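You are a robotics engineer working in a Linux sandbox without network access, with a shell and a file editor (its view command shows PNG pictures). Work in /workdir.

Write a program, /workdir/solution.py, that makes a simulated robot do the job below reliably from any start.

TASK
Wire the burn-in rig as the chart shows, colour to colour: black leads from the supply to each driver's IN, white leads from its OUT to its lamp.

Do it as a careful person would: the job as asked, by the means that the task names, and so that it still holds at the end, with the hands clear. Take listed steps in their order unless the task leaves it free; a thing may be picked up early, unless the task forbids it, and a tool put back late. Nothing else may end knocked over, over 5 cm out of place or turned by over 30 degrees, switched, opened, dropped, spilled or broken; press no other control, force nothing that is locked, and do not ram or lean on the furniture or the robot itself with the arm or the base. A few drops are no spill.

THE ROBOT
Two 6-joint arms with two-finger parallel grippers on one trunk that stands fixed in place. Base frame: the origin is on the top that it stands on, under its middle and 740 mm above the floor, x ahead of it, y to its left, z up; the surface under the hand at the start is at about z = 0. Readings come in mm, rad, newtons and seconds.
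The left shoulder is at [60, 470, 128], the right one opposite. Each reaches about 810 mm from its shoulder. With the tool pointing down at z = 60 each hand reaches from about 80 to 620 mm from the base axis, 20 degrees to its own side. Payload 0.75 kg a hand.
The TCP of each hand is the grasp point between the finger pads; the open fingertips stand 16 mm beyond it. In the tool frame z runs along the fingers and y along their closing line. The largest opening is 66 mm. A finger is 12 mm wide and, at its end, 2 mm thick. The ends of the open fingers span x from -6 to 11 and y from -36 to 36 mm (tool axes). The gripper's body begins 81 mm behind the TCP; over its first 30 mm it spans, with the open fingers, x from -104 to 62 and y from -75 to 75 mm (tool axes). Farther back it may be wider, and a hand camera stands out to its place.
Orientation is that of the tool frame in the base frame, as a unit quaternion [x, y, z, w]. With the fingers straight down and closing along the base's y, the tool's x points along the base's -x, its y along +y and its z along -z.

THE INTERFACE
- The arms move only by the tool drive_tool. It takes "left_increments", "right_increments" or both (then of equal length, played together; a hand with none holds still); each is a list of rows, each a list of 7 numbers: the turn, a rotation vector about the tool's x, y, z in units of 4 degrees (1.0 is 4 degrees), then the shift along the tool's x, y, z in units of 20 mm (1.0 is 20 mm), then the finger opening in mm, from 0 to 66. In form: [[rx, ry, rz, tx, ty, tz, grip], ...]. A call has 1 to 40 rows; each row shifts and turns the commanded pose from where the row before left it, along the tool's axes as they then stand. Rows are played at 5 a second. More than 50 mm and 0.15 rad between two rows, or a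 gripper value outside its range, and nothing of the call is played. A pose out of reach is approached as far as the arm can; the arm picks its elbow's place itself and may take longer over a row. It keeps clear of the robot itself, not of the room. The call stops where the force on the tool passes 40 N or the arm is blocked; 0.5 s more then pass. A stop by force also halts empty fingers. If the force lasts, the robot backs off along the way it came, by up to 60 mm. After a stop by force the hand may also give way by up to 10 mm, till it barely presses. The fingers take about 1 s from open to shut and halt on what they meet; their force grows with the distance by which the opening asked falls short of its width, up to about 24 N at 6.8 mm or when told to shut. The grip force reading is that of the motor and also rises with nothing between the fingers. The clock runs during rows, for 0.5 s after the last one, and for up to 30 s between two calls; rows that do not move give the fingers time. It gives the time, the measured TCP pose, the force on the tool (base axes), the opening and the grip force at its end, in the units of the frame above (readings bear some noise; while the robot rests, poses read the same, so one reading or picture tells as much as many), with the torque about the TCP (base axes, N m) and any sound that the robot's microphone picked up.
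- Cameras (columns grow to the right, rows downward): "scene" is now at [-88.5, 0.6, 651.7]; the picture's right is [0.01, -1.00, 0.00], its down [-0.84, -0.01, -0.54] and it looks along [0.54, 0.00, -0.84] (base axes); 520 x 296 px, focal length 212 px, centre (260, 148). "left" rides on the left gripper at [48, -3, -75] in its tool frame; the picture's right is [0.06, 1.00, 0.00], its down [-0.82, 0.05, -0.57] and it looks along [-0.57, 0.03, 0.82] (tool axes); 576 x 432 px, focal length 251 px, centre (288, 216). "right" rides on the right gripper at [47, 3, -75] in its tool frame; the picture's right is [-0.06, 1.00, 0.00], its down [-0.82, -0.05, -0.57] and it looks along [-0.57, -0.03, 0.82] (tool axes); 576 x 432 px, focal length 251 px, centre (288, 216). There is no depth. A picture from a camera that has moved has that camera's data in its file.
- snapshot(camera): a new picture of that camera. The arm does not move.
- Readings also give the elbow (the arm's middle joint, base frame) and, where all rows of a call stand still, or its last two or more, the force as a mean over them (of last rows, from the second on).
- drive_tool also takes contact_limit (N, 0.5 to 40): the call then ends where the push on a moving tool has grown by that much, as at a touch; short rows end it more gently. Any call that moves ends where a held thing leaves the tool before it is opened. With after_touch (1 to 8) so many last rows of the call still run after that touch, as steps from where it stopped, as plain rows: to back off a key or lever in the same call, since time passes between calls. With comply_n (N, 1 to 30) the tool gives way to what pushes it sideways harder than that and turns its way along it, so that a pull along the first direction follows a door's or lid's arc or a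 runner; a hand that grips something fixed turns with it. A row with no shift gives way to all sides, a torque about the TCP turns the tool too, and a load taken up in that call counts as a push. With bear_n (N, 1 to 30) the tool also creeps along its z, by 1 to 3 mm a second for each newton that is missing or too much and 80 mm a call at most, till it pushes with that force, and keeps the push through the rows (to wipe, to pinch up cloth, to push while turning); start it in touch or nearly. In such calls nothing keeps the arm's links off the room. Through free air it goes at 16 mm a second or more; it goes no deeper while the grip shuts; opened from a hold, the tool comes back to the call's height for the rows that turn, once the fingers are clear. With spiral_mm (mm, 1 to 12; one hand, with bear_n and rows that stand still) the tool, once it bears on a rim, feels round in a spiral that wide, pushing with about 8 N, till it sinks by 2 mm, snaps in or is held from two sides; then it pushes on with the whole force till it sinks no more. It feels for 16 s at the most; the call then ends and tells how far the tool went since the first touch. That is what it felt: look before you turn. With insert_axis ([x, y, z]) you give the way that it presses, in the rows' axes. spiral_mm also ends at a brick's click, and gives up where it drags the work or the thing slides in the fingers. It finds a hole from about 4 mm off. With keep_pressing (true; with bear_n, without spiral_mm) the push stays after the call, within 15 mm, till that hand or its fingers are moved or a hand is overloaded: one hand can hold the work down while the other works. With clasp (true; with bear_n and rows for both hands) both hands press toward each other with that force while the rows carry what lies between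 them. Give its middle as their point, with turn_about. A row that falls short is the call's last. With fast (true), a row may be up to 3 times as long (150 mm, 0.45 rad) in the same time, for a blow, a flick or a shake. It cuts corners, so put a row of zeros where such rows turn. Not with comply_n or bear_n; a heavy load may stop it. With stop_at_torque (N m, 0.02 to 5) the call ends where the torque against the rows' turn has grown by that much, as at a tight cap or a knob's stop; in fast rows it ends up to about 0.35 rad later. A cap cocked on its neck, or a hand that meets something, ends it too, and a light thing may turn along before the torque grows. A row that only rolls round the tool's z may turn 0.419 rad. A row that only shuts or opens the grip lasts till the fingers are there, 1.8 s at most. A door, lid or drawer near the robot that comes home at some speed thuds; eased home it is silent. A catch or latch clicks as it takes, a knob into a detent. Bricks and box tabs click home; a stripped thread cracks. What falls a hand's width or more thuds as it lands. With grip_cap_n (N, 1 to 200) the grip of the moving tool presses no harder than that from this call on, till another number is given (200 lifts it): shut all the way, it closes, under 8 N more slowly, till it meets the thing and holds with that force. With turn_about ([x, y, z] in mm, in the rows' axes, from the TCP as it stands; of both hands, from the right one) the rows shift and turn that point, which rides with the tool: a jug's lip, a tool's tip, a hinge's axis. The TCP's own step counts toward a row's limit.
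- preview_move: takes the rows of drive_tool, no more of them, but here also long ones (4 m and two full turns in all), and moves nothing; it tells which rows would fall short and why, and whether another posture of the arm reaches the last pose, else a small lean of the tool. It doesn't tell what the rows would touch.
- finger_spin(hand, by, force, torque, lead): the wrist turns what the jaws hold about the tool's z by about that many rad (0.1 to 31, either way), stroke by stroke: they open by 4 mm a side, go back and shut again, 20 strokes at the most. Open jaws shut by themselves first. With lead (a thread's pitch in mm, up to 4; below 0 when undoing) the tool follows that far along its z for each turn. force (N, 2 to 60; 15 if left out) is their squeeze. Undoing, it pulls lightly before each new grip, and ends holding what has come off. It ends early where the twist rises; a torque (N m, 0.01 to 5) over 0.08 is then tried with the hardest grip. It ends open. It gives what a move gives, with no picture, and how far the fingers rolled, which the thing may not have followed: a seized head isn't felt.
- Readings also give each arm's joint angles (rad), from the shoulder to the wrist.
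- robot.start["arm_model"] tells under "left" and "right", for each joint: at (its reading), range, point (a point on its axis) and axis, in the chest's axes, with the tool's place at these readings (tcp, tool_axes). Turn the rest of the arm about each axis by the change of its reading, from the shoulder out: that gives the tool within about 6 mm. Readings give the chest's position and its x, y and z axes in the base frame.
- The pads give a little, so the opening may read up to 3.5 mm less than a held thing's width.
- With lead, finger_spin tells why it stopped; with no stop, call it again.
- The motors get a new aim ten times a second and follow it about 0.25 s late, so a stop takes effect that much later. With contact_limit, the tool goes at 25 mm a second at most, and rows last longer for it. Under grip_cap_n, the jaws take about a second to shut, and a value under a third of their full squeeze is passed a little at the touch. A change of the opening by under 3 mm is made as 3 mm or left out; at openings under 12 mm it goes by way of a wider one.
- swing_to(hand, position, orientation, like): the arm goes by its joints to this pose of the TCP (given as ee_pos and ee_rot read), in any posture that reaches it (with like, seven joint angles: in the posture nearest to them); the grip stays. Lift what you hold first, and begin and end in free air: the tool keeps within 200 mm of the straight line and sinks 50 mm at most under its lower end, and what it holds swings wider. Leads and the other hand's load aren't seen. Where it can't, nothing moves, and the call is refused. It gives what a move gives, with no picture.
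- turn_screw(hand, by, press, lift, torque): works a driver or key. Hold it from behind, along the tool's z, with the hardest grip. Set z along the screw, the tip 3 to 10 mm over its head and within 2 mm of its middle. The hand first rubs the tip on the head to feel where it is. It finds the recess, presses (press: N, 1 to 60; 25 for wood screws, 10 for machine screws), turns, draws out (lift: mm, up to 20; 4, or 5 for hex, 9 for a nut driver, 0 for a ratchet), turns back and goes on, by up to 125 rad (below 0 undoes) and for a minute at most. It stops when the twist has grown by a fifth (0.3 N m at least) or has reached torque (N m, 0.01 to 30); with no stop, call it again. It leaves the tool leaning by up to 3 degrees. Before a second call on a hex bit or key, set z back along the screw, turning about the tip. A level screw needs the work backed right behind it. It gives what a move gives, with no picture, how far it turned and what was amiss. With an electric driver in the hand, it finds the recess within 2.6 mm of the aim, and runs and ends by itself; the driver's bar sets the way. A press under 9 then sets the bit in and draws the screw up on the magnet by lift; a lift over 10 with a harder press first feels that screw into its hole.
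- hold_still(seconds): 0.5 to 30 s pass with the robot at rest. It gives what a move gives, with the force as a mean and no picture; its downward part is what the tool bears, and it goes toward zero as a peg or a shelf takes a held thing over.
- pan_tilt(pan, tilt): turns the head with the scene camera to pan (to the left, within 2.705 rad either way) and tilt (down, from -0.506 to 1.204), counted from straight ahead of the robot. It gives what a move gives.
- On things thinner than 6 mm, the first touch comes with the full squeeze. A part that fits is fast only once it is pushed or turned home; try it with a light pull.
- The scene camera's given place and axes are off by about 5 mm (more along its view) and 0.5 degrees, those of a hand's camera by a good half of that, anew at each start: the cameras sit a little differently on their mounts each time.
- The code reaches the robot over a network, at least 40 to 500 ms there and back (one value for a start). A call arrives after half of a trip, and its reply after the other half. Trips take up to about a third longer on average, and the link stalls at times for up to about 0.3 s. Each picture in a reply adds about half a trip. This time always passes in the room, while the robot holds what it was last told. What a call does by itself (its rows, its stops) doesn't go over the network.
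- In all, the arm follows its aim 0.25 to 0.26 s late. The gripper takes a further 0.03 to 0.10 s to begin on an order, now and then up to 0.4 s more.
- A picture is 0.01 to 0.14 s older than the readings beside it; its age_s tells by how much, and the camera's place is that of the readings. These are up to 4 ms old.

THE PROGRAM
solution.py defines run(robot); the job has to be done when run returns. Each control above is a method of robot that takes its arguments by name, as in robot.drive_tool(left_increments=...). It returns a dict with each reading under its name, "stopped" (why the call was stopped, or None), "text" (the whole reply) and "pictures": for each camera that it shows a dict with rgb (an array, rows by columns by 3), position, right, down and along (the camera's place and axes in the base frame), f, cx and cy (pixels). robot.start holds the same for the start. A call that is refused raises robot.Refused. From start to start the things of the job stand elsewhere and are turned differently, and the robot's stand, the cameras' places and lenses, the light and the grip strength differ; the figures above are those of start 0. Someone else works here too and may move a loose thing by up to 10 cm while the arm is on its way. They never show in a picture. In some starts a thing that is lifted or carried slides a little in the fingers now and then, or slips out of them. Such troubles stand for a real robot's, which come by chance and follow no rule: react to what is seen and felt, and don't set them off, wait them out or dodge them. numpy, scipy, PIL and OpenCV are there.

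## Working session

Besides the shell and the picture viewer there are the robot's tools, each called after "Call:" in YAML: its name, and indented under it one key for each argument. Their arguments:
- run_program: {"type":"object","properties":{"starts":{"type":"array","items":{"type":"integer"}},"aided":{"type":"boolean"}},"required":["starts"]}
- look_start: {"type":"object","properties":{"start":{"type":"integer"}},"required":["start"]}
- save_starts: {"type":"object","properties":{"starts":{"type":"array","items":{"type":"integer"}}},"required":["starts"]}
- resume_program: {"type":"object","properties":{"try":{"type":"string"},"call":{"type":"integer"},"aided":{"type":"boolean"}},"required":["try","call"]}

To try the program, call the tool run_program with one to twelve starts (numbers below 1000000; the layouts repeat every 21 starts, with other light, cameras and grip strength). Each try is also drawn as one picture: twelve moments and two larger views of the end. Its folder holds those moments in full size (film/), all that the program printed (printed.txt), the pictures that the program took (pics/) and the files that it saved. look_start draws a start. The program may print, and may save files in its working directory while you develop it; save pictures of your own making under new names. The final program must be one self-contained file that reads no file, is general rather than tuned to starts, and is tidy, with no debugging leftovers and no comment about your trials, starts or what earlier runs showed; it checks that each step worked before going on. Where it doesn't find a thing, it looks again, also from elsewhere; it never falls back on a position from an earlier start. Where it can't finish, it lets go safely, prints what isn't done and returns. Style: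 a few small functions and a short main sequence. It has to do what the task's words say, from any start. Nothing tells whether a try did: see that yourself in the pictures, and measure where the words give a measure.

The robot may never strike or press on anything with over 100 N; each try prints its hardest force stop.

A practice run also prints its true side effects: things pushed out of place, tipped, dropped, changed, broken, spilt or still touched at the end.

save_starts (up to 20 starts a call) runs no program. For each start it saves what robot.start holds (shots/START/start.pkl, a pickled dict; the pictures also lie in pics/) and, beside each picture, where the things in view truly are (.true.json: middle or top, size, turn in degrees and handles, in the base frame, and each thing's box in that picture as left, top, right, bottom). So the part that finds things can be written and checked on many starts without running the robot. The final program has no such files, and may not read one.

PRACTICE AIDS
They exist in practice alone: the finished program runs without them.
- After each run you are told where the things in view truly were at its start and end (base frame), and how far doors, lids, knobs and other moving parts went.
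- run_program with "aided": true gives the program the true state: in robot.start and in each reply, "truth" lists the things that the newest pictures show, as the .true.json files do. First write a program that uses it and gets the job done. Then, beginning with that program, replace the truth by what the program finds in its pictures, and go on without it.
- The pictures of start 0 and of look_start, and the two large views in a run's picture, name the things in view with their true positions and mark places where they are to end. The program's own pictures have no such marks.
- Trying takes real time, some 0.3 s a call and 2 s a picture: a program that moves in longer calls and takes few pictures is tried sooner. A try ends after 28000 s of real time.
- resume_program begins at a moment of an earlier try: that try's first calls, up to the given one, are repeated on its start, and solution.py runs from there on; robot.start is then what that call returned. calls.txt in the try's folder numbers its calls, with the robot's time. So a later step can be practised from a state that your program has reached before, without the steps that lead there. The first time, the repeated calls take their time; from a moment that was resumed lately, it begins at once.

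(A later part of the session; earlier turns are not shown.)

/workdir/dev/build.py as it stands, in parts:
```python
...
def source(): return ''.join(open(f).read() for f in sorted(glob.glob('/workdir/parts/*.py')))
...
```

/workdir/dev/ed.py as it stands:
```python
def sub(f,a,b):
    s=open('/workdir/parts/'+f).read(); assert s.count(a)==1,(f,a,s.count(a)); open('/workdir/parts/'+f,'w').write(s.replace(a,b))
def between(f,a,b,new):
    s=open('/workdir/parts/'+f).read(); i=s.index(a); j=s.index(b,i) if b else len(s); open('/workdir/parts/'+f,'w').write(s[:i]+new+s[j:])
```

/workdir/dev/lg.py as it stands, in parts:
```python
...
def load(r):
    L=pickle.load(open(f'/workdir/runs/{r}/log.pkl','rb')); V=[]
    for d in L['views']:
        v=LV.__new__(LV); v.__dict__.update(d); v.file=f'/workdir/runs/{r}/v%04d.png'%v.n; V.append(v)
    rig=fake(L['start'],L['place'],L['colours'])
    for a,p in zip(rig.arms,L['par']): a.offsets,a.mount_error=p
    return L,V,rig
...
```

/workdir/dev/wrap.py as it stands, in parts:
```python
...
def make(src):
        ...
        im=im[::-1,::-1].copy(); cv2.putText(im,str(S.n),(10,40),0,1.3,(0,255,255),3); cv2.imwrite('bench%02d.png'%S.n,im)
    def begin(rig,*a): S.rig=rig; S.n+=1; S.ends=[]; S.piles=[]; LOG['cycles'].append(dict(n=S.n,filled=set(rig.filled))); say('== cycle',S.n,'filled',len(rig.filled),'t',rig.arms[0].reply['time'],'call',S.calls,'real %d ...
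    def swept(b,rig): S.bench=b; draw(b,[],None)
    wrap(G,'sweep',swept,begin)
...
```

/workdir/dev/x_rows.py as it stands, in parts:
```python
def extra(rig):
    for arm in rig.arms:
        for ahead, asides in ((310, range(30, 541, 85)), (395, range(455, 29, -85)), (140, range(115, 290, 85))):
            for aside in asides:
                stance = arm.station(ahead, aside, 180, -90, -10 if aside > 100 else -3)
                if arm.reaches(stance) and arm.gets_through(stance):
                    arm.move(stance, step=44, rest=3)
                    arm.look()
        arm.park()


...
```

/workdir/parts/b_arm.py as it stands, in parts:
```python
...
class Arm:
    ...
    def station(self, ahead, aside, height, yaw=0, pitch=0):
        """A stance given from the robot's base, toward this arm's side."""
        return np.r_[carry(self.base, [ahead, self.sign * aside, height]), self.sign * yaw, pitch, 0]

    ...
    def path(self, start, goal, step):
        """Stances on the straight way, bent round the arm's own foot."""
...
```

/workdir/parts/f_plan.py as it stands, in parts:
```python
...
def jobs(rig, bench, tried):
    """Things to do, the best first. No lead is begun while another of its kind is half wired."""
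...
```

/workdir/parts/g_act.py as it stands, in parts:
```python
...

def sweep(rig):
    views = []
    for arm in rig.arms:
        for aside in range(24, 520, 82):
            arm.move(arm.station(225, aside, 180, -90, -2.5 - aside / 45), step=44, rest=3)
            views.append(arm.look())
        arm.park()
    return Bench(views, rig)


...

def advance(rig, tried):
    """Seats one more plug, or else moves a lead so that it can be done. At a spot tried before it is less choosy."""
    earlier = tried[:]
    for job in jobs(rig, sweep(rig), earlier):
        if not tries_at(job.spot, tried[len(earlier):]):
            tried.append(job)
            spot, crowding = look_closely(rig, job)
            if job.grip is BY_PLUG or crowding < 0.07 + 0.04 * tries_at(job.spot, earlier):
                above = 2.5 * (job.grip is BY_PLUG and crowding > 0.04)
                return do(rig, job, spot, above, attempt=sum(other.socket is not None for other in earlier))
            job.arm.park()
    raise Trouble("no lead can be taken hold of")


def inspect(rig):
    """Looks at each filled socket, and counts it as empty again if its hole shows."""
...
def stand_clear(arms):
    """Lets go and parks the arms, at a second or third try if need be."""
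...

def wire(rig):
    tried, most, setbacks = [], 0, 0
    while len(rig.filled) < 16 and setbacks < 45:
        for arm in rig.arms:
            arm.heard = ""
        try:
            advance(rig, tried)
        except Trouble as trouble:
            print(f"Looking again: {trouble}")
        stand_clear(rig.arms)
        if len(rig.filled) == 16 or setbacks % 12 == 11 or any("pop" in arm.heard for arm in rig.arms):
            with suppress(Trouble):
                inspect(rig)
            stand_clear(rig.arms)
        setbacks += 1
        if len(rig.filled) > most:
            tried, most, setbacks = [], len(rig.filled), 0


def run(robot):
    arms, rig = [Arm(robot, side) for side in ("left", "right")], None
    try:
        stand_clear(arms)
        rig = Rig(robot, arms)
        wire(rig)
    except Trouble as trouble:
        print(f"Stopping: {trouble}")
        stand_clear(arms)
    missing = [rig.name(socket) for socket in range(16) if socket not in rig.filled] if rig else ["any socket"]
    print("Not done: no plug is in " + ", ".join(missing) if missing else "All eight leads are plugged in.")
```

View /workdir/dev/m0.png

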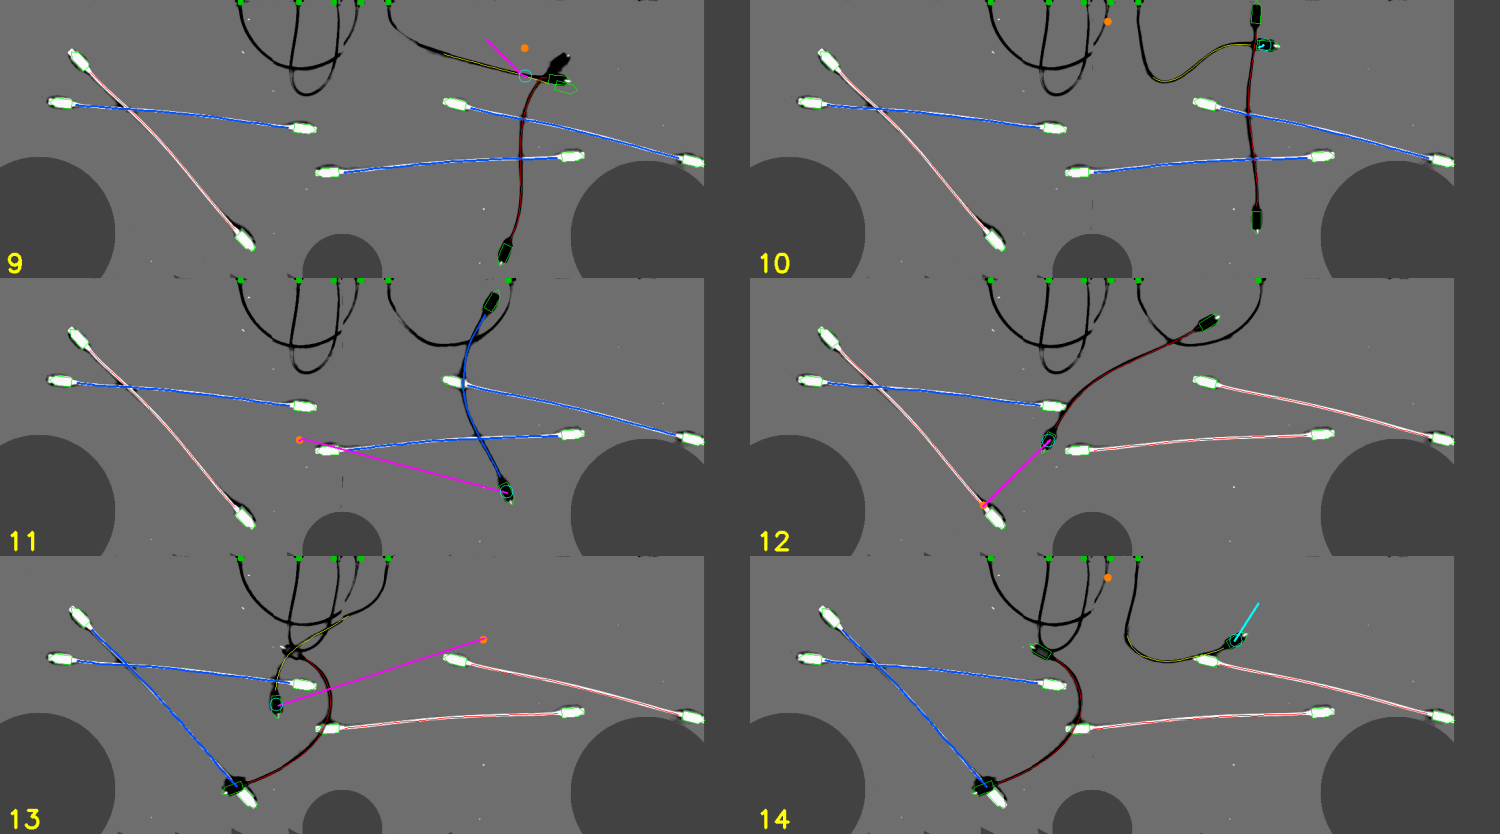

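```bash
cd /workdir; sed -n '/== cycle 7 /,/== cycle 17 /p' runs/040_start107/detail.txt | grep -v "height\|no way\|close\|held\|felt" | cut -c1-150
```

```text
== cycle 7 filled 4 t 745.4 call 496 real 482
  leads black 4 []
  leads white 8 []
  pile black [ -11.8 -407.4] on black [-37.  -34.7]
  pile white [-95.9 455.9] on white [-200.1  112.5]
  job r black plug [ -84.4 -101.5  103.3] lean 0.0 -> shift [-382.7 -202.4  151.1    0. ]
== cycle 8 filled 4 t 810.8 call 562 real 550
  leads black 3 []
  leads white 8 []
  pile black [-390.7 -201.3] on white [-162.9 -128.6]
  pile black [-390.7 -201.3] on white [-243.2 -301.5]
  pile white [-95.1 456.6] on white [-200.1  112.2]
  job r black plug [-36.7 -34.2  80. ] lean -11.0 -> -21 [-75 -21   0   0]
   in hand [-2.6 -0.  12.2] -> [-3.5 -0.3 11.6] pitch -0 gap 13.0 hole [ 0.  -0.4 -0.6]
   press True 9.6 [4.5, 4.9, 1.8]
== cycle 9 filled 5 t 900.4 call 637 real 631
  leads black 3 [-21]
  leads white 8 []
  pile black [-392.3 -200.6] on white [-268.3   69.3]
  pile black [-392.3 -200.6] on white [-162.8 -127.6]
  pile white [-97.1 454.6] on white [-200.1  112.3]
  job r black cable [-118.6 -232.3   75. ] lean 0.0 -> shift [ -63.1 -173.2   79.     0. ]
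== cycle 10 filled 5 t 1010.8 call 694 real 680
  leads black 3 [-21]
  leads white 8 []
  pile black [-341.2 -204. ] on white [-268.3   69.4]
  pile black [-341.2 -204. ] on white [-162.8 -127.7]
  pile white [-372.1  201.8] on white [-160.7  482.1]
  job r black plug [ -70.8 -216.8  -92. ] lean 0.0 -> -207 [ -75 -207    0    0]
   in hand [-1.8  0.   8.5] -> [-1.5 -0.5  8.2] pitch 1 gap 12.7 hole [0.  0.  0.1]
   press True 9.8 [3.2, 1.2, -3.1]
== cycle 11 filled 6 t 1098.8 call 769 real 761
  leads black 2 []
  leads white 8 []
  pile black [ -39.1 -181.1] on white [-268.2   68.9]
  pile black [ -39.1 -181.1] on white [-161.5 -122.5]
  pile white [-161.5 -122.5] on black [ -39.1 -181.1]
  pile white [-371.8  201.7] on white [-161.   482.1]
  job r black plug [-331.3 -203.5   23.6] lean 0.0 -> shift [-253.1  117.3  -24.5    0. ]
== cycle 12 filled 6 t 1209.8 call 824 real 809
  leads black 2 []
  leads white 8 []
  pile white [-372.2  201.7] on white [-160.8  481.8]
  job l black plug [-252.8  118.4  -28.8] lean 0.0 -> shift [-354.   220.   -50.9    0. ]
  heard pop do
   inspected 5
== cycle 13 filled 5 t 1336.3 call 895 real 873
  leads black 2 [-21]
  leads white 8 []
  pile black [-360.2  216.7] on white [-374.3  198.6]
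  pile white [-374.3  198.6] on white [-160.9  482.2]
  job r black plug [-230.2  152.6    1.8] lean 12.0 -> shift [-128.6 -169.5   87.     6. ]
== cycle 14 filled 5 t 1405.3 call 953 real 928
  leads black 3 [-21]
  leads white 8 []
  pile black [-360.2  216.6] on white [-374.6  198.8]
  pile white [-374.6  198.8] on white [-200.4  113.4]
  job r black plug [-131.9 -171.2  -59. ] lean 0.0 -> -207 [ -75 -207    0    0]
   in hand [-2.3 -0.  10.6] -> [-2.9 -0.5 10. ] pitch 2 gap 10.8 hole [ 0.  -0.1 -0.1]
   press True 11.5 [-0.5, -1.7, -5.0]
== cycle 15 filled 6 t 1497.6 call 1024 real 991
  leads black 2 []
  leads white 8 []
  pile black [-360.1  216.7] on white [-374.1  198.8]
  pile white [-374.1  198.8] on white [-160.7  482.5]
  job r black plug [-149.2  128.2   59.3] lean 22.0 -> shift [-152.8  -12.4  -47.3   11. ]
== cycle 16 filled 6 t 1605.5 call 1086 real 1049
  leads black 2 []
  leads white 8 []
  pile black [-360.8  222. ] on white [-374.  199.]
  pile white [-374.  199.] on white [-200.4  113.6]
  job r black plug [-147.8   -8.1  -44.9] lean 0.0 -> -117 [ -75 -117    0    0]
   in hand [-1.6 -0.  11.2] -> [-1.5 -0.5 10.6] pitch 1 gap 12.7 hole [ 0.  -0.1 -0.1]
   press True 9.8 [1.2, 1.5, -1.2]
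== cycle 17 filled 7 t 1701.3 call 1159 real 1118
```

```bash
cd /workdir; for f in $(grep -l "heard pop" runs/0*/detail.txt); do echo $f; grep "== cycle\|heard\|inspected" $f | grep -B1 -A2 "heard pop" | cut -c1-60; done
```

```text
runs/018_start3/detail.txt
== cycle 7 filled 5 t 652.3 call 427 real 323
  heard pop, pop do
== cycle 8 filled 5 t 739.9 call 475 real 366
== cycle 9 filled 6 t 839.4 call 543 real 421
runs/019_start0/detail.txt
== cycle 17 filled 12 t 1599.7 call 1038 real 839
  heard pop let_go
   inspected 11
== cycle 18 filled 11 t 1782.9 call 1109 real 890
runs/019_start3/detail.txt
== cycle 8 filled 6 t 717.1 call 526 real 426
  heard pop do
   inspected 5
== cycle 9 filled 5 t 875.6 call 585 real 468
runs/019_start4/detail.txt
== cycle 16 filled 5 t 1548.6 call 821 real 682
  heard pop do
   inspected 4
== cycle 17 filled 4 t 1639.8 call 878 real 729
runs/019_start5/detail.txt
== cycle 13 filled 6 t 1134.8 call 700 real 558
  heard pop, pop do
   inspected 4
== cycle 14 filled 4 t 1220.2 call 758 real 604
runs/025_start16/detail.txt
== cycle 35 filled 15 t 3202.2 call 1974 real 1467
  heard pop let_go
  heard thud park
   inspected 14
runs/031_start16/detail.txt
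== cycle 1 filled 12 t 2876.8 call 4 real 1
  heard pop roll_over
   inspected 11
== cycle 2 filled 11 t 2982.5 call 83 real 51
runs/037_start52/detail.txt
== cycle 35 filled 14 t 3252.8 call 2264 real 2002
  heard pop do
   inspected 13
== cycle 36 filled 13 t 3346.0 call 2348 real 2050
--
== cycle 38 filled 14 t 3525.9 call 2459 real 2141
  heard pop do
   inspected 13
== cycle 39 filled 13 t 3611.7 call 2538 real 2195
--
== cycle 42 filled 14 t 3809.1 call 2678 real 2315
  heard pop, pop do
   inspected 12
== cycle 43 filled 12 t 3915.4 call 2756 real 2364
runs/039_start94/detail.txt
== cycle 60 filled 14 t 6068.6 call 3642 real 3058
  heard pop, pop do
   inspected 12
== cycle 61 filled 12 t 6177.7 call 3718 real 3119
runs/040_start107/detail.txt
== cycle 12 filled 6 t 1209.8 call 824 real 809
  heard pop do
   inspected 5
== cycle 13 filled 5 t 1336.3 call 895 real 873
```

```bash
cd /workdir; grep -c "no lead can" runs/03[3-9]_*/detail.txt runs/040_*/detail.txt | grep -v ":0"; grep -c "lay on its side" runs/03[3-9]_*/detail.txt runs/040_*/detail.txt | grep -v ":0"; python3 dev/s.py 035 036 037 038 | grep -v "^ " | awk '{print $1,$2,$3}' | tr '\n' ';'
```

```text
runs/033_start26/detail.txt:20
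runs/037_start52/detail.txt:1
runs/033_start40/detail.txt:9
runs/036_start53/detail.txt:6
035_start8 c9 f0;035_start14 c9 f0;035_start23 c9 f0;035_start37 c9 f0;036_start39 c23 f15;036_start42 c24 f15;036_start45 c21 f15;036_start46 c29 f15;036_start47 c20 f15;036_start48 c25 f15;036_start49 c23 f15;036_start53 c36 f15;036_start56 c25 f15;036_start58 c23 f15;036_start61 c29 f15;036_start65 c22 f15;037_start50 c20 f15;037_start51 c22 f15;037_start52 c59 f15;037_start54 c24 f15;037_start55 c20 f15;037_start57 c25 f15;037_start59 c24 f15;037_start60 c23 f15;037_start63 c24 f15;037_start64 c26 f15;037_start67 c25 f15;037_start74 c28 f15;038_start70 c24 f15;038_start72 c23 f15;038_start73 c23 f15;038_start75 c25 f15;038_start76 c21 f15;038_start77 c24 f15;038_start79 c25 f15;038_start81 c24 f15;038_start82 c31 f15;038_start84 c26 f15;038_start94 c20 f15;038_start95 c27 f15;
```

```bash
cd /workdir; cat > /tmp/e.py <<'E'
import sys; sys.path.insert(0,'/workdir/dev')
from ed import *
sub('g_act.py','''def sweep(rig):
    views = []''','''def sweep(rig, ahead):
    """Pictures the bench with both hands' cameras, along a line so far ahead of the robot."""
    views = []''')
sub('g_act.py',"arm.station(225, aside, 180,","arm.station(ahead, aside, 180,")
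sub('g_act.py','''def advance(rig, tried):''','''def advance(rig, bench, tried):''')
sub('g_act.py',"for job in jobs(rig, sweep(rig), earlier):","for job in jobs(rig, bench, earlier):")
between('g_act.py','def wire(rig):','def run(robot):','''def wire(rig):
    """Looks and acts in turn till all sockets are filled. After a mishap it looks from elsewhere."""
    tried, most, idle, mishaps = [], 0, 0, 0
    while len(rig.filled) < 16 and idle < 45:
        for arm in rig.arms:
            arm.heard = ""
        try:
            advance(rig, sweep(rig, ahead=225 + 25 * (mishaps % 3)), tried)
        except Trouble as trouble:
            print(f"Looking again: {trouble}")
            mishaps += 1
        stand_clear(rig.arms)
        if len(rig.filled) == 16 or idle % 12 == 11 or any("pop" in arm.heard for arm in rig.arms):
            with suppress(Trouble):
                inspect(rig)
            stand_clear(rig.arms)
        idle += 1
        if len(rig.filled) > most:
            tried, most, idle, mishaps = [], len(rig.filled), 0, 0


''')
E
python3 /tmp/e.py; sed -i 's/def swept(b,rig):/def swept(b,rig,**k):/; s/def begin(rig,\*a):/def begin(rig,*a,**k):/' dev/wrap.py
cat > dev/far.py <<'E'


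_sweep=sweep
_n=[0]
def sweep(rig, ahead):
    _n[0]+=1
    return _sweep(rig, 250+25*(_n[0]%2))
E
python3 dev/mk.py dev/far.py
```

```text
1281 lines
```

Call:
run_program:
  starts: [130,137,157,126,128,143]

```text
start 130: the program crashed; ended at 0 s after 0 calls; force stops 0; side effects: none; picture: runs/041_start130/film.png
truly, at the start (base frame, mm): black lead middle [291.0, 121.0, 3.0]; round plug middle [255.0, 273.0, 6.0], turned 13.0 degrees; round plug middle [325.0, -31.0, 6.0], turned -167.0 degrees; black lead middle [227.0, -232.0, 3.0]; round plug middle [224.0, -76.0, 6.0], turned 0.0 degrees; round plug middle [226.0, -388.0, 6.0], turned -180.0 degrees; black lead middle [310.0, 281.0, 3.0]; round plug middle [307.0, 125.0, 6.0], turned 179.0 degrees; black lead middle [321.0, -276.0, 3.0]; round plug middle [340.0, -121.0, 6.0], turned -7.0 degrees; round plug middle [299.0, -431.0, 6.0], turned 172.0 degrees; white lead middle [185.0, 306.0, 3.0]; flat plug middle [208.0, 490.0, 6.0], turned -7.0 degrees; flat plug middle [159.0, 121.0, 6.0], turned 172.0 degrees; white lead middle [271.0, -338.0, 3.0]; flat plug middle [255.0, -153.0, 6.0], turned 4.0 degrees
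truly, at the end (base frame, mm): black lead middle [291.0, 121.0, 3.0]; round plug middle [255.0, 273.0, 6.0], turned 13.0 degrees; round plug middle [325.0, -31.0, 6.0], turned -167.0 degrees; black lead middle [227.0, -232.0, 3.0]; round plug middle [224.0, -76.0, 6.0], turned 0.0 degrees; round plug middle [226.0, -388.0, 6.0], turned -180.0 degrees; black lead middle [310.0, 281.0, 3.0]; round plug middle [307.0, 125.0, 6.0], turned 179.0 degrees; black lead middle [321.0, -276.0, 3.0]; round plug middle [340.0, -121.0, 6.0], turned -7.0 degrees; round plug middle [299.0, -431.0, 6.0], turned 172.0 degrees; white lead middle [185.0, 306.0, 3.0]; flat plug middle [208.0, 490.0, 6.0], turned -7.0 degrees; flat plug middle [159.0, 121.0, 6.0], turned 172.0 degrees; white lead middle [271.0, -338.0, 3.0]; flat plug middle [255.0, -153.0, 6.0], turned 4.0 degrees
Traceback (most recent call last):
  File "/workdir/dev/wrap.py", line 83, in run
    try: G['run'](R())
         ~~~~~~~~^^^^^
  File "<string>", line 1265, in run
  File "<string>", line 157, in __init__
  File "/workdir/dev/wrap.py", line 20, in w
    try: r=f(*a,**k)
           ~^^^^^^^^
  File "<string>", line 164, in take
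  File "<string>", line 185, in inverse
sol.Trouble: a pose is out of reach

start 137: the program ran to its end; ended at 2990 s after 1866 calls; force stops 0; side effects: none; picture: runs/041_start137/film.png
truly, at the start (base frame, mm): black lead middle [359.0, 172.0, 3.0]; round plug middle [359.0, 328.0, 6.0], turned -1.0 degrees; round plug middle [356.0, 15.0, 6.0], turned 179.0 degrees; black lead middle [289.0, -278.0, 3.0]; round plug middle [287.0, -122.0, 6.0], turned 0.0 degrees; round plug middle [289.0, -434.0, 6.0], turned -180.0 degrees; black lead middle [315.0, 129.0, 3.0]; round plug middle [322.0, 285.0, 6.0], turned -3.0 degrees; round plug middle [305.0, -27.0, 6.0], turned 177.0 degrees; black lead middle [383.0, -141.0, 3.0]; round plug middle [400.0, 14.0, 6.0], turned -6.0 degrees; round plug middle [363.0, -296.0, 6.0], turned 171.0 degrees; white lead middle [149.0, 179.0, 3.0]; flat plug middle [145.0, 365.0, 6.0], turned 1.0 degrees; flat plug middle [150.0, -7.0, 6.0], turned -179.0 degrees; white lead middle [187.0, -339.0, 3.0]
truly, at the end (base frame, mm): black lead middle [324.0, 47.0, 20.0]; round plug middle [407.0, 67.0, 36.0], turned -90.0 degrees; round plug middle [407.0, 13.0, 36.0], turned -90.0 degrees; black lead middle [338.0, -173.0, 25.0]; round plug middle [407.0, -113.0, 36.0], turned -90.0 degrees; black lead middle [337.0, 65.0, 27.0]; round plug middle [407.0, 157.0, 36.0], turned -90.0 degrees; round plug middle [407.0, -29.0, 37.0], turned -91.0 degrees; black lead middle [337.0, -160.0, 26.0]; round plug middle [407.0, -72.0, 36.0], turned -88.0 degrees; white lead middle [314.0, 276.0, 18.0]; flat plug middle [407.0, 199.0, 36.0], turned -90.0 degrees; white lead middle [308.0, -335.0, 18.0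]; flat plug middle [407.0, -299.0, 36.0], turned -90.0 degrees; flat plug middle [407.0, -369.0, 36.0], turned -90.0 degrees; white lead middle [314.0, 189.0, 18.0]
All eight leads are plugged in.

start 157: the program ran to its end; ended at 1939 s after 1383 calls; force stops 0; side effects: none; picture: runs/041_start157/film.png
truly, at the start (base frame, mm): black lead middle [280.0, 234.0, 3.0]; round plug middle [268.0, 390.0, 6.0], turned 4.0 degrees; round plug middle [289.0, 78.0, 6.0], turned -176.0 degrees; black lead middle [248.0, -141.0, 4.0]; round plug middle [284.0, 10.0, 6.0], turned -6.0 degrees; round plug middle [213.0, -291.0, 6.0], turned 180.0 degrees; black lead middle [353.0, 246.0, 3.0]; round plug middle [336.0, 402.0, 6.0], turned 6.0 degrees; round plug middle [366.0, 91.0, 6.0], turned -174.0 degrees; black lead middle [306.0, -162.0, 3.0]; round plug middle [322.0, -7.0, 6.0], turned -7.0 degrees; round plug middle [287.0, -317.0, 6.0], turned 173.0 degrees; white lead middle [325.0, 369.0, 3.0]; flat plug middle [268.0, 546.0, 6.0], turned 17.0 degrees; flat plug middle [379.0, 191.0, 6.0], turned -163.0 degrees; white lead middle [129.0, -65.0, 3.0]
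truly, at the end (base frame, mm): black lead middle [338.0, 164.0, 24.0]; round plug middle [407.0, 71.0, 36.0], turned -91.0 degrees; black lead middle [322.0, -45.0, 24.0]; round plug middle [407.0, -13.0, 36.0], turned -90.0 degrees; round plug middle [407.0, -67.0, 36.0], turned -90.0 degrees; black lead middle [323.0, 138.0, 23.0]; black lead middle [338.0, -64.0, 24.0]; round plug middle [407.0, 29.0, 36.0], turned -89.0 degrees; round plug middle [407.0, -157.0, 36.0], turned -90.0 degrees; white lead middle [315.0, 289.0, 18.0]; flat plug middle [407.0, 209.0, 36.0], turned -90.0 degrees; white lead middle [308.0, -235.0, 18.0]; white lead middle [314.0, 376.0, 20.0]; white lead middle [332.0, -231.0, 22.0]; flat plug middle [407.0, -110.0, 36.0], turned -89.0 degrees; flat plug middle [407.0, -353.0, 36.0], turned -90.0 degrees
All eight leads are plugged in.

start 126: the program ran to its end; ended at 2374 s after 1703 calls; force stops 0; side effects: none; picture: runs/041_start126/film.png
truly, at the start (base frame, mm): black lead middle [369.0, 313.0, 3.0]; round plug middle [366.0, 469.0, 6.0], turned 0.0 degrees; round plug middle [368.0, 156.0, 6.0], turned -180.0 degrees; black lead middle [337.0, -60.0, 3.0]; round plug middle [381.0, 89.0, 6.0], turned -17.0 degrees; round plug middle [289.0, -209.0, 6.0], turned 163.0 degrees; black lead middle [315.0, 214.0, 3.0]; round plug middle [347.0, 367.0, 6.0], turned -12.0 degrees; round plug middle [281.0, 61.0, 6.0], turned 168.0 degrees; black lead middle [395.0, -129.0, 3.0]; round plug middle [394.0, 27.0, 6.0], turned 0.0 degrees; round plug middle [393.0, -285.0, 6.0], turned 180.0 degrees; white lead middle [80.0, 152.0, 3.0]; flat plug middle [39.0, 333.0, 6.0], turned 12.0 degrees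; flat plug middle [115.0, -31.0, 6.0], turned -167.0 degrees; white lead middle [142.0, -76.0, 4.0]
truly, at the end (base frame, mm): black lead middle [337.0, 164.0, 24.0]; round plug middle [407.0, 257.0, 36.0], turned -90.0 degrees; round plug middle [407.0, 71.0, 36.0], turned -91.0 degrees; black lead middle [337.0, -64.0, 26.0]; round plug middle [407.0, 29.0, 36.0], turned -90.0 degrees; round plug middle [407.0, -157.0, 36.0], turned -90.0 degrees; black lead middle [322.0, 143.0, 23.0]; round plug middle [407.0, 167.0, 36.0], turned -90.0 degrees; round plug middle [407.0, 113.0, 36.0], turned -90.0 degrees; black lead middle [323.0, -45.0, 19.0]; round plug middle [407.0, -13.0, 36.0], turned -90.0 degrees; round plug middle [407.0, -67.0, 36.0], turned -90.0 degrees; white lead middle [314.0, 289.0, 20.0]; flat plug middle [407.0, 369.0, 36.0], turned -90.0 degrees; flat plug middle [407.0, 209.0, 36.0], turned -90.0 degrees; white lead middle [308.0, -233.0, 18.0]
All eight leads are plugged in.

start 128: the program crashed; ended at 0 s after 0 calls; force stops 0; side effects: none; picture: runs/041_start128/film.png
truly, at the start (base frame, mm): black lead middle [292.0, 149.0, 3.0]; round plug middle [279.0, 303.0, 6.0], turned -4.0 degrees; round plug middle [292.0, -6.0, 6.0], turned 175.0 degrees; black lead middle [377.0, -303.0, 4.0]; round plug middle [335.0, -152.0, 6.0], turned 15.0 degrees; round plug middle [408.0, -456.0, 6.0], turned -174.0 degrees; black lead middle [393.0, 133.0, 3.0]; round plug middle [388.0, 290.0, 6.0], turned 1.0 degrees; round plug middle [395.0, -23.0, 6.0], turned -179.0 degrees; black lead middle [364.0, -239.0, 3.0]; round plug middle [382.0, -84.0, 6.0], turned -4.0 degrees; round plug middle [353.0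, -395.0, 6.0], turned 179.0 degrees; white lead middle [282.0, 251.0, 4.0]; flat plug middle [333.0, 428.0, 6.0], turned -11.0 degrees; flat plug middle [250.0, 74.0, 6.0], turned -168.0 degrees; white lead middle [215.0, -359.0, 3.0]
truly, at the end (base frame, mm): black lead middle [292.0, 149.0, 3.0]; round plug middle [279.0, 303.0, 6.0], turned -4.0 degrees; round plug middle [292.0, -6.0, 6.0], turned 175.0 degrees; black lead middle [377.0, -303.0, 4.0]; round plug middle [335.0, -152.0, 6.0], turned 15.0 degrees; round plug middle [408.0, -456.0, 6.0], turned -174.0 degrees; black lead middle [393.0, 133.0, 3.0]; round plug middle [388.0, 290.0, 6.0], turned 1.0 degrees; round plug middle [395.0, -23.0, 6.0], turned -179.0 degrees; black lead middle [364.0, -239.0, 3.0]; round plug middle [382.0, -84.0, 6.0], turned -4.0 degrees; round plug middle [353.0, -395.0, 6.0], turned 179.0 degrees; white lead middle [282.0, 251.0, 4.0]; flat plug middle [333.0, 428.0, 6.0], turned -11.0 degrees; flat plug middle [250.0, 74.0, 6.0], turned -168.0 degrees; white lead middle [215.0, -359.0, 3.0]
Traceback (most recent call last):
  File "/workdir/dev/wrap.py", line 83, in run
    try: G['run'](R())
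         ~~~~~~~~^^^^^
  File "<string>", line 1265, in run
  File "<string>", line 157, in __init__
  File "/workdir/dev/wrap.py", line 20, in w
    try: r=f(*a,**k)
           ~^^^^^^^^
  File "<string>", line 164, in take
  File "<string>", line 185, in inverse
sol.Trouble: a pose is out of reach

start 143: the program ran to its end; ended at 2413 s after 1533 calls; force stops 1, the hardest at 40 N; side effects: none; picture: runs/041_start143/film.png
truly, at the start (base frame, mm): black lead middle [280.0, 137.0, 3.0]; round plug middle [266.0, 293.0, 6.0], turned 5.0 degrees; round plug middle [293.0, -18.0, 6.0], turned -175.0 degrees; black lead middle [326.0, -335.0, 3.0]; round plug middle [369.0, -185.0, 6.0], turned -16.0 degrees; round plug middle [281.0, -485.0, 6.0], turned 164.0 degrees; black lead middle [391.0, 126.0, 3.0]; round plug middle [383.0, 282.0, 6.0], turned 3.0 degrees; round plug middle [397.0, -31.0, 6.0], turned -178.0 degrees; black lead middle [389.0, -278.0, 3.0]; round plug middle [410.0, -124.0, 6.0], turned -8.0 degrees; round plug middle [365.0, -433.0, 6.0], turned 172.0 degrees; white lead middle [141.0, 120.0, 3.0]; flat plug middle [164.0, 304.0, 6.0], turned -8.0 degrees; flat plug middle [114.0, -65.0, 6.0], turned 172.0 degrees; white lead middle [219.0, -369.0, 3.0]
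truly, at the end (base frame, mm): black lead middle [338.0, 64.0, 24.0]; round plug middle [407.0, 157.0, 36.0], turned -90.0 degrees; round plug middle [407.0, -29.0, 36.0], turned -91.0 degrees; black lead middle [324.0, -147.0, 19.0]; round plug middle [407.0, -113.0, 36.0], turned -90.0 degrees; round plug middle [407.0, -167.0, 36.0], turned -89.0 degrees; black lead middle [322.0, 36.0, 23.0]; round plug middle [407.0, 67.0, 36.0], turned -90.0 degrees; round plug middle [407.0, 13.0, 36.0], turned -90.0 degrees; black lead middle [337.0, -164.0, 26.0]; round plug middle [407.0, -71.0, 36.0], turned -90.0 degrees; round plug middle [407.0, -257.0, 36.0], turned -89.0 degrees; white lead middle [314.0, 190.0, 19.0]; flat plug middle [407.0, 269.0, 35.0], turned -90.0 degrees; flat plug middle [407.0, 109.0, 36.0], turned -90.0 degrees; white lead middle [329.0, -331.0, 27.0]
Looking again: the left arm did not get there: stopped in row 6 (left hand): the force on the tool passed its limit at 40 N (the readings are from after the stop); the commanded pose is now the measured one
All eight leads are plugged in.
```

Call:
save_starts:
  starts: [128,130,126]

```text
shots/128: start.pkl, pics/000_scene.true.json, pics/000_right.true.json, pics/000_left.true.json
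shots/130: start.pkl, pics/000_scene.true.json, pics/000_right.true.json, pics/000_left.true.json
shots/126: start.pkl, pics/000_scene.true.json, pics/000_right.true.json, pics/000_left.true.json
```

View /workdir/runs/041_start137/film.png

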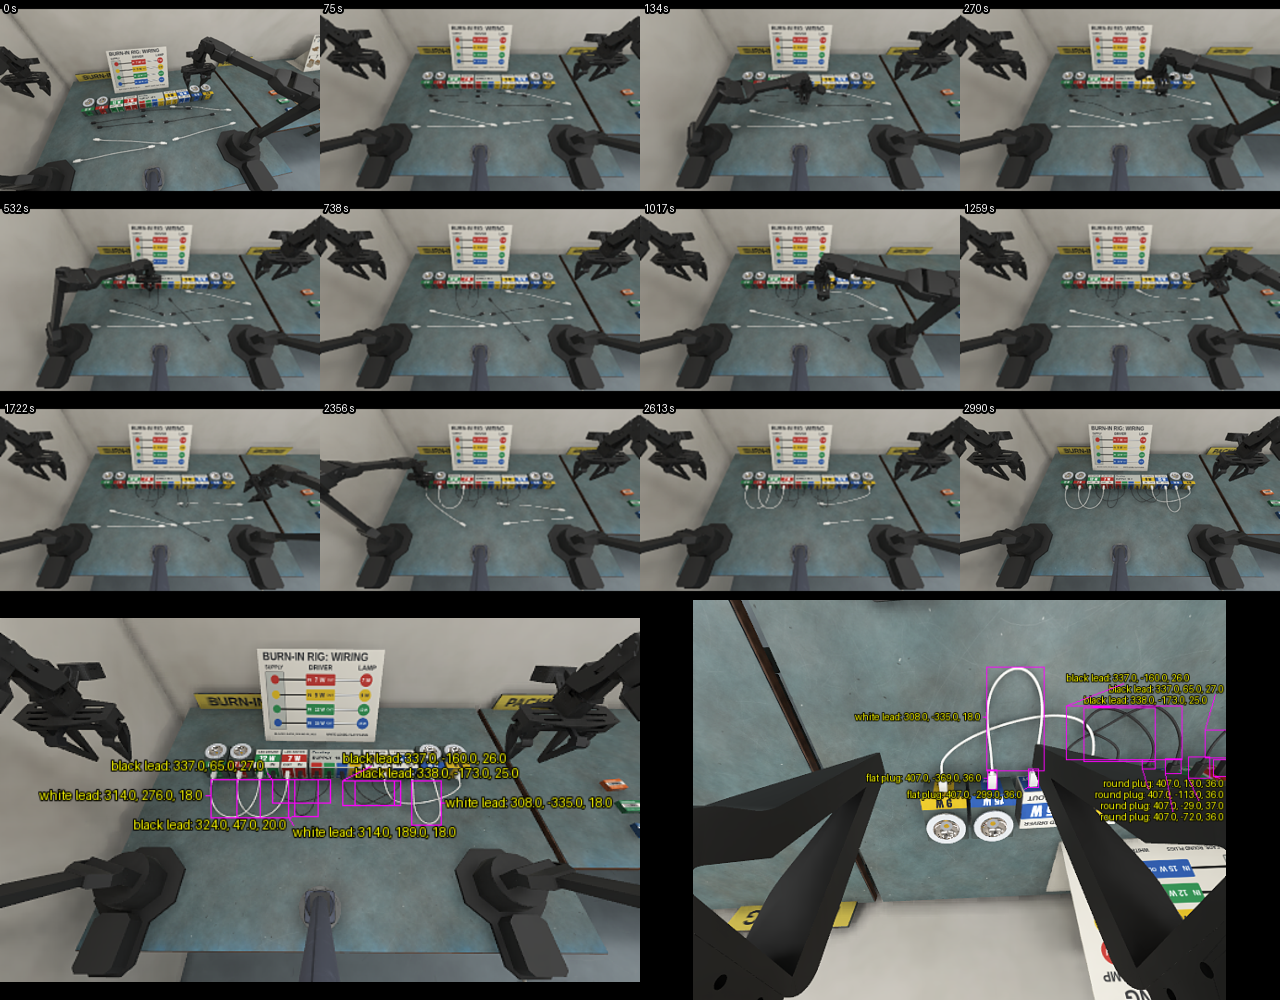

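```bash
cd /workdir; cat > dev/x3.py <<'E'
import pickle,numpy as np
np.set_printoptions(precision=3,suppress=True,linewidth=200)
for n in (128,130,126):
    s=pickle.load(open(f'shots/{n}/start.pkl','rb')); print('==',n, s['chest position'],s['chest axes'])
    for side in('left','right'):
        m=s['arm_model'][side]; print(side,s[side+'_ee_pos'],s[side+'_ee_rot'],s[side+'_joint angles'],s[side+'_finger_gap'])
        if side=='left' or 1:
            for k in m: print('   ',k,np.array(m[k]).round(3).tolist())
E
python3 dev/x3.py
```

```text
== 128 [0.0, -0.0, 127.9] [[1.0, -0.0002, 0.0], [0.0002, 1.0, 0.0], [0.0, 0.0, 1.0]]
left [289.3, 28.6, 269.7] [0.001, 1.0, 0.007, -0.004] [1.093, 0.749, 0.0, 0.251, 0.0, 2.157, 1.091] 65.9
    at [1.092, 0.749, 0.0, 0.251, 0.0, 2.157, 1.09]
    range [[-3.054, 3.054], [-1.815, 1.222], [0.0, 0.0], [0.035, 3.107], [-3.054, 3.054], [-1.833, 2.199], [-3.054, 3.054]]
    point [[60.0, 470.0, -48.0], [60.0, 470.0, 0.0], [60.0, 470.0, 0.0], [174.1, 250.0, 179.2], [251.6, 100.6, 287.3], [290.4, 25.9, 341.3], [289.6, 27.3, 236.6]]
    axis [[0.0, 0.0, -1.0], [0.888, 0.46, 0.0], [0.0, 0.0, 0.0], [0.888, 0.46, 0.0], [-0.387, 0.747, -0.54], [0.888, 0.46, 0.0], [0.007, -0.013, 1.0]]Traceback (most recent call last):
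  File "/workdir/dev/x3.py", line 8, in <module>
    for k in m: print('   ',k,np.array(m[k]).round(3).tolist())
                              ~~~~~~~~~~~~~~~~~~~~^^^
numpy._core._exceptions._UFuncOutputCastingError: Cannot cast ufunc 'multiply' output from dtype('float64') to dtype('bool') with casting rule 'same_kind'
```

```bash
cd /workdir; cat > dev/x3.py <<'E'
import sys; sys.path.insert(0,'/workdir/dev')
import pickle,numpy as np,build,glob
exec(build.source())
np.set_printoptions(precision=3,suppress=True,linewidth=200)
for n in (128,130,126):
    s=pickle.load(open(f'shots/{n}/start.pkl','rb')); print('==',n)
    for side in('left','right'):
        m=s['arm_model'][side]; print(side,s[side+'_ee_pos'],s[side+'_ee_rot'],s[side+'_joint angles'],m['tcp'],[k for k in m])
print(s['arm_model']['left'])
E
python3 dev/x3.py; ls shots | wc -l
```

```text
== 128
left [289.3, 28.6, 269.7] [0.001, 1.0, 0.007, -0.004] [1.093, 0.749, 0.0, 0.251, 0.0, 2.157, 1.091] [289.0, 28.5, 141.6] ['at', 'range', 'point', 'axis', 'slides', 'tcp', 'tool_axes']
right [349.4, -345.4, 283.9] [-0.001, 1.0, -0.003, -0.005] [0.407, -0.126, 0.0, 1.527, 0.0, 1.752, 0.405] [349.5, -345.5, 155.9] ['at', 'range', 'point', 'axis', 'slides', 'tcp', 'tool_axes']
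== 130
left [290.1, 1.8, 231.4] [0.001, 1.0, 0.006, -0.003] [1.114, 0.817, 0.0, 0.262, 0.0, 2.075, 1.112] [290.0, 1.8, 103.4] ['at', 'range', 'point', 'axis', 'slides', 'tcp', 'tool_axes']
right [380.9, -359.7, 276.9] [0.003, 1.0, -0.003, -0.004] [0.332, -0.049, 0.0, 1.466, -0.002, 1.735, 0.335] [381.0, -359.8, 148.8] ['at', 'range', 'point', 'axis', 'slides', 'tcp', 'tool_axes']
== 126
left [319.2, 153.8, 234.2] [0.001, 1.0, 0.004, -0.004] [0.885, 0.178, 0.0, 1.321, 0.0, 1.653, 0.881] [319.2, 153.8, 106.2] ['at', 'range', 'point', 'axis', 'slides', 'tcp', 'tool_axes']
right [339.0, -103.3, 233.6] [-0.001, 1.0, -0.005, -0.003] [0.92, 0.384, 0.0, 1.023, 0.0, 1.749, 0.918] [338.9, -103.2, 105.5] ['at', 'range', 'point', 'axis', 'slides', 'tcp', 'tool_axes']
{'at': [0.88401, 0.1789, 0.0, 1.32121, 0.0007, 1.6537, 0.88191], 'range': [[-3.05433, 3.05433], [-1.81514, 1.22173], [0.0, 0.0], [0.03491, 3.10669], [-3.05433, 3.05433], [-1.8326, 2.19911], [-3.05433, 3.05433]], 'point': [[60.0, 470.0, -48.0], [60.0, 470.0, 0.0], [60.0, 470.0, 0.0], [131.0, 383.4, 284.7], [257.5, 229.1, 298.8], [320.7, 152.0, 305.9], [319.9, 152.9, 201.1]], 'axis': [[0.0, 0.0, -1.0], [0.7733, 0.6341, 0.0], [0.0, 0.0, 0.0], [0.7733, 0.6341, 0.0], [-0.6325, 0.7714, -0.0708], [0.7733, 0.634, -0.0007], [0.0082, -0.0089, 0.9999]], 'slides': [False, False, False, False, False, False, False], 'tcp': [319.2, 153.8, 106.2], 'tool_axes': [[-1.0, 0.0013, 0.0074], [0.0014, 1.0, 0.0089], [-0.0074, 0.0089, -0.9999]]}
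23
```

Call:
save_starts:
  starts: [200,201,202,203,204,205,206,207,208,210,211,212,213,214,215,216,217,218,219,220]

```text
shots/200: start.pkl, pics/000_scene.true.json, pics/000_right.true.json, pics/000_left.true.json
shots/201: start.pkl, pics/000_scene.true.json, pics/000_right.true.json, pics/000_left.true.json
shots/202: start.pkl, pics/000_scene.true.json, pics/000_right.true.json, pics/000_left.true.json
shots/203: start.pkl, pics/000_scene.true.json, pics/000_right.true.json, pics/000_left.true.json
shots/204: start.pkl, pics/000_scene.true.json, pics/000_right.true.json, pics/000_left.true.json
shots/205: start.pkl, pics/000_scene.true.json, pics/000_right.true.json, pics/000_left.true.json
shots/206: start.pkl, pics/000_scene.true.json, pics/000_right.true.json, pics/000_left.true.json
shots/207: start.pkl, pics/000_scene.true.json, pics/000_right.true.json, pics/000_left.true.json
shots/208: start.pkl, pics/000_scene.true.json, pics/000_right.true.json, pics/000_left.true.json
shots/210: start.pkl, pics/000_scene.true.json, pics/000_right.true.json, pics/000_left.true.json
shots/211: start.pkl, pics/000_scene.true.json, pics/000_right.true.json, pics/000_left.true.json
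shots/212: start.pkl, pics/000_scene.true.json, pics/000_right.true.json, pics/000_left.true.json
shots/213: start.pkl, pics/000_scene.true.json, pics/000_right.true.json, pics/000_left.true.json
shots/214: start.pkl, pics/000_scene.true.json, pics/000_right.true.json, pics/000_left.true.json
shots/215: start.pkl, pics/000_scene.true.json, pics/000_right.true.json, pics/000_left.true.json
shots/216: start.pkl, pics/000_scene.true.json, pics/000_right.true.json, pics/000_left.true.json
shots/217: start.pkl, pics/000_scene.true.json, pics/000_right.true.json, pics/000_left.true.json
shots/218: start.pkl, pics/000_scene.true.json, pics/000_right.true.json, pics/000_left.true.json
shots/219: start.pkl, pics/000_scene.true.json, pics/000_right.true.json, pics/000_left.true.json
shots/220: start.pkl, pics/000_scene.true.json, pics/000_right.true.json, pics/000_left.true.json
```

Call:
save_starts:
  starts: [5001,5002,5003,5004,5005,5006,5007,5008,5009,5010,5011,5012,5013,5014,5015,5016,5017,5019,5020,5021]

```text
shots/5001: start.pkl, pics/000_scene.true.json, pics/000_right.true.json, pics/000_left.true.json
shots/5002: start.pkl, pics/000_scene.true.json, pics/000_right.true.json, pics/000_left.true.json
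shots/5003: start.pkl, pics/000_scene.true.json, pics/000_right.true.json, pics/000_left.true.json
shots/5004: start.pkl, pics/000_scene.true.json, pics/000_right.true.json, pics/000_left.true.json
shots/5005: start.pkl, pics/000_scene.true.json, pics/000_right.true.json, pics/000_left.true.json
shots/5006: start.pkl, pics/000_scene.true.json, pics/000_right.true.json, pics/000_left.true.json
shots/5007: start.pkl, pics/000_scene.true.json, pics/000_right.true.json, pics/000_left.true.json
shots/5008: start.pkl, pics/000_scene.true.json, pics/000_right.true.json, pics/000_left.true.json
shots/5009: start.pkl, pics/000_scene.true.json, pics/000_right.true.json, pics/000_left.true.json
shots/5010: start.pkl, pics/000_scene.true.json, pics/000_right.true.json, pics/000_left.true.json
shots/5011: start.pkl, pics/000_scene.true.json, pics/000_right.true.json, pics/000_left.true.json
shots/5012: start.pkl, pics/000_scene.true.json, pics/000_right.true.json, pics/000_left.true.json
shots/5013: start.pkl, pics/000_scene.true.json, pics/000_right.true.json, pics/000_left.true.json
shots/5014: start.pkl, pics/000_scene.true.json, pics/000_right.true.json, pics/000_left.true.json
shots/5015: start.pkl, pics/000_scene.true.json, pics/000_right.true.json, pics/000_left.true.json
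shots/5016: start.pkl, pics/000_scene.true.json, pics/000_right.true.json, pics/000_left.true.json
shots/5017: start.pkl, pics/000_scene.true.json, pics/000_right.true.json, pics/000_left.true.json
shots/5019: start.pkl, pics/000_scene.true.json, pics/000_right.true.json, pics/000_left.true.json
shots/5020: start.pkl, pics/000_scene.true.json, pics/000_right.true.json, pics/000_left.true.json
shots/5021: start.pkl, pics/000_scene.true.json, pics/000_right.true.json, pics/000_left.true.json
```

Call:
save_starts:
  starts: [840001,840002,840003,840004,840005,840006,840007,840008,840009,840010,840011,840012,840013,840014,840015,840016,840017,840018,840019,840021]

```text
shots/840001: start.pkl, pics/000_scene.true.json, pics/000_right.true.json, pics/000_left.true.json
shots/840002: start.pkl, pics/000_scene.true.json, pics/000_right.true.json, pics/000_left.true.json
shots/840003: start.pkl, pics/000_scene.true.json, pics/000_right.true.json, pics/000_left.true.json
shots/840004: start.pkl, pics/000_scene.true.json, pics/000_right.true.json, pics/000_left.true.json
shots/840005: start.pkl, pics/000_scene.true.json, pics/000_right.true.json, pics/000_left.true.json
shots/840006: start.pkl, pics/000_scene.true.json, pics/000_right.true.json, pics/000_left.true.json
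shots/840007: start.pkl, pics/000_scene.true.json, pics/000_right.true.json, pics/000_left.true.json
shots/840008: start.pkl, pics/000_scene.true.json, pics/000_right.true.json, pics/000_left.true.json
shots/840009: start.pkl, pics/000_scene.true.json, pics/000_right.true.json, pics/000_left.true.json
shots/840010: start.pkl, pics/000_scene.true.json, pics/000_right.true.json, pics/000_left.true.json
shots/840011: start.pkl, pics/000_scene.true.json, pics/000_right.true.json, pics/000_left.true.json
shots/840012: start.pkl, pics/000_scene.true.json, pics/000_right.true.json, pics/000_left.true.json
shots/840013: start.pkl, pics/000_scene.true.json, pics/000_right.true.json, pics/000_left.true.json
shots/840014: start.pkl, pics/000_scene.true.json, pics/000_right.true.json, pics/000_left.true.json
shots/840015: start.pkl, pics/000_scene.true.json, pics/000_right.true.json, pics/000_left.true.json
shots/840016: start.pkl, pics/000_scene.true.json, pics/000_right.true.json, pics/000_left.true.json
shots/840017: start.pkl, pics/000_scene.true.json, pics/000_right.true.json, pics/000_left.true.json
shots/840018: start.pkl, pics/000_scene.true.json, pics/000_right.true.json, pics/000_left.true.json
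shots/840019: start.pkl, pics/000_scene.true.json, pics/000_right.true.json, pics/000_left.true.json
shots/840021: start.pkl, pics/000_scene.true.json, pics/000_right.true.json, pics/000_left.true.json
```

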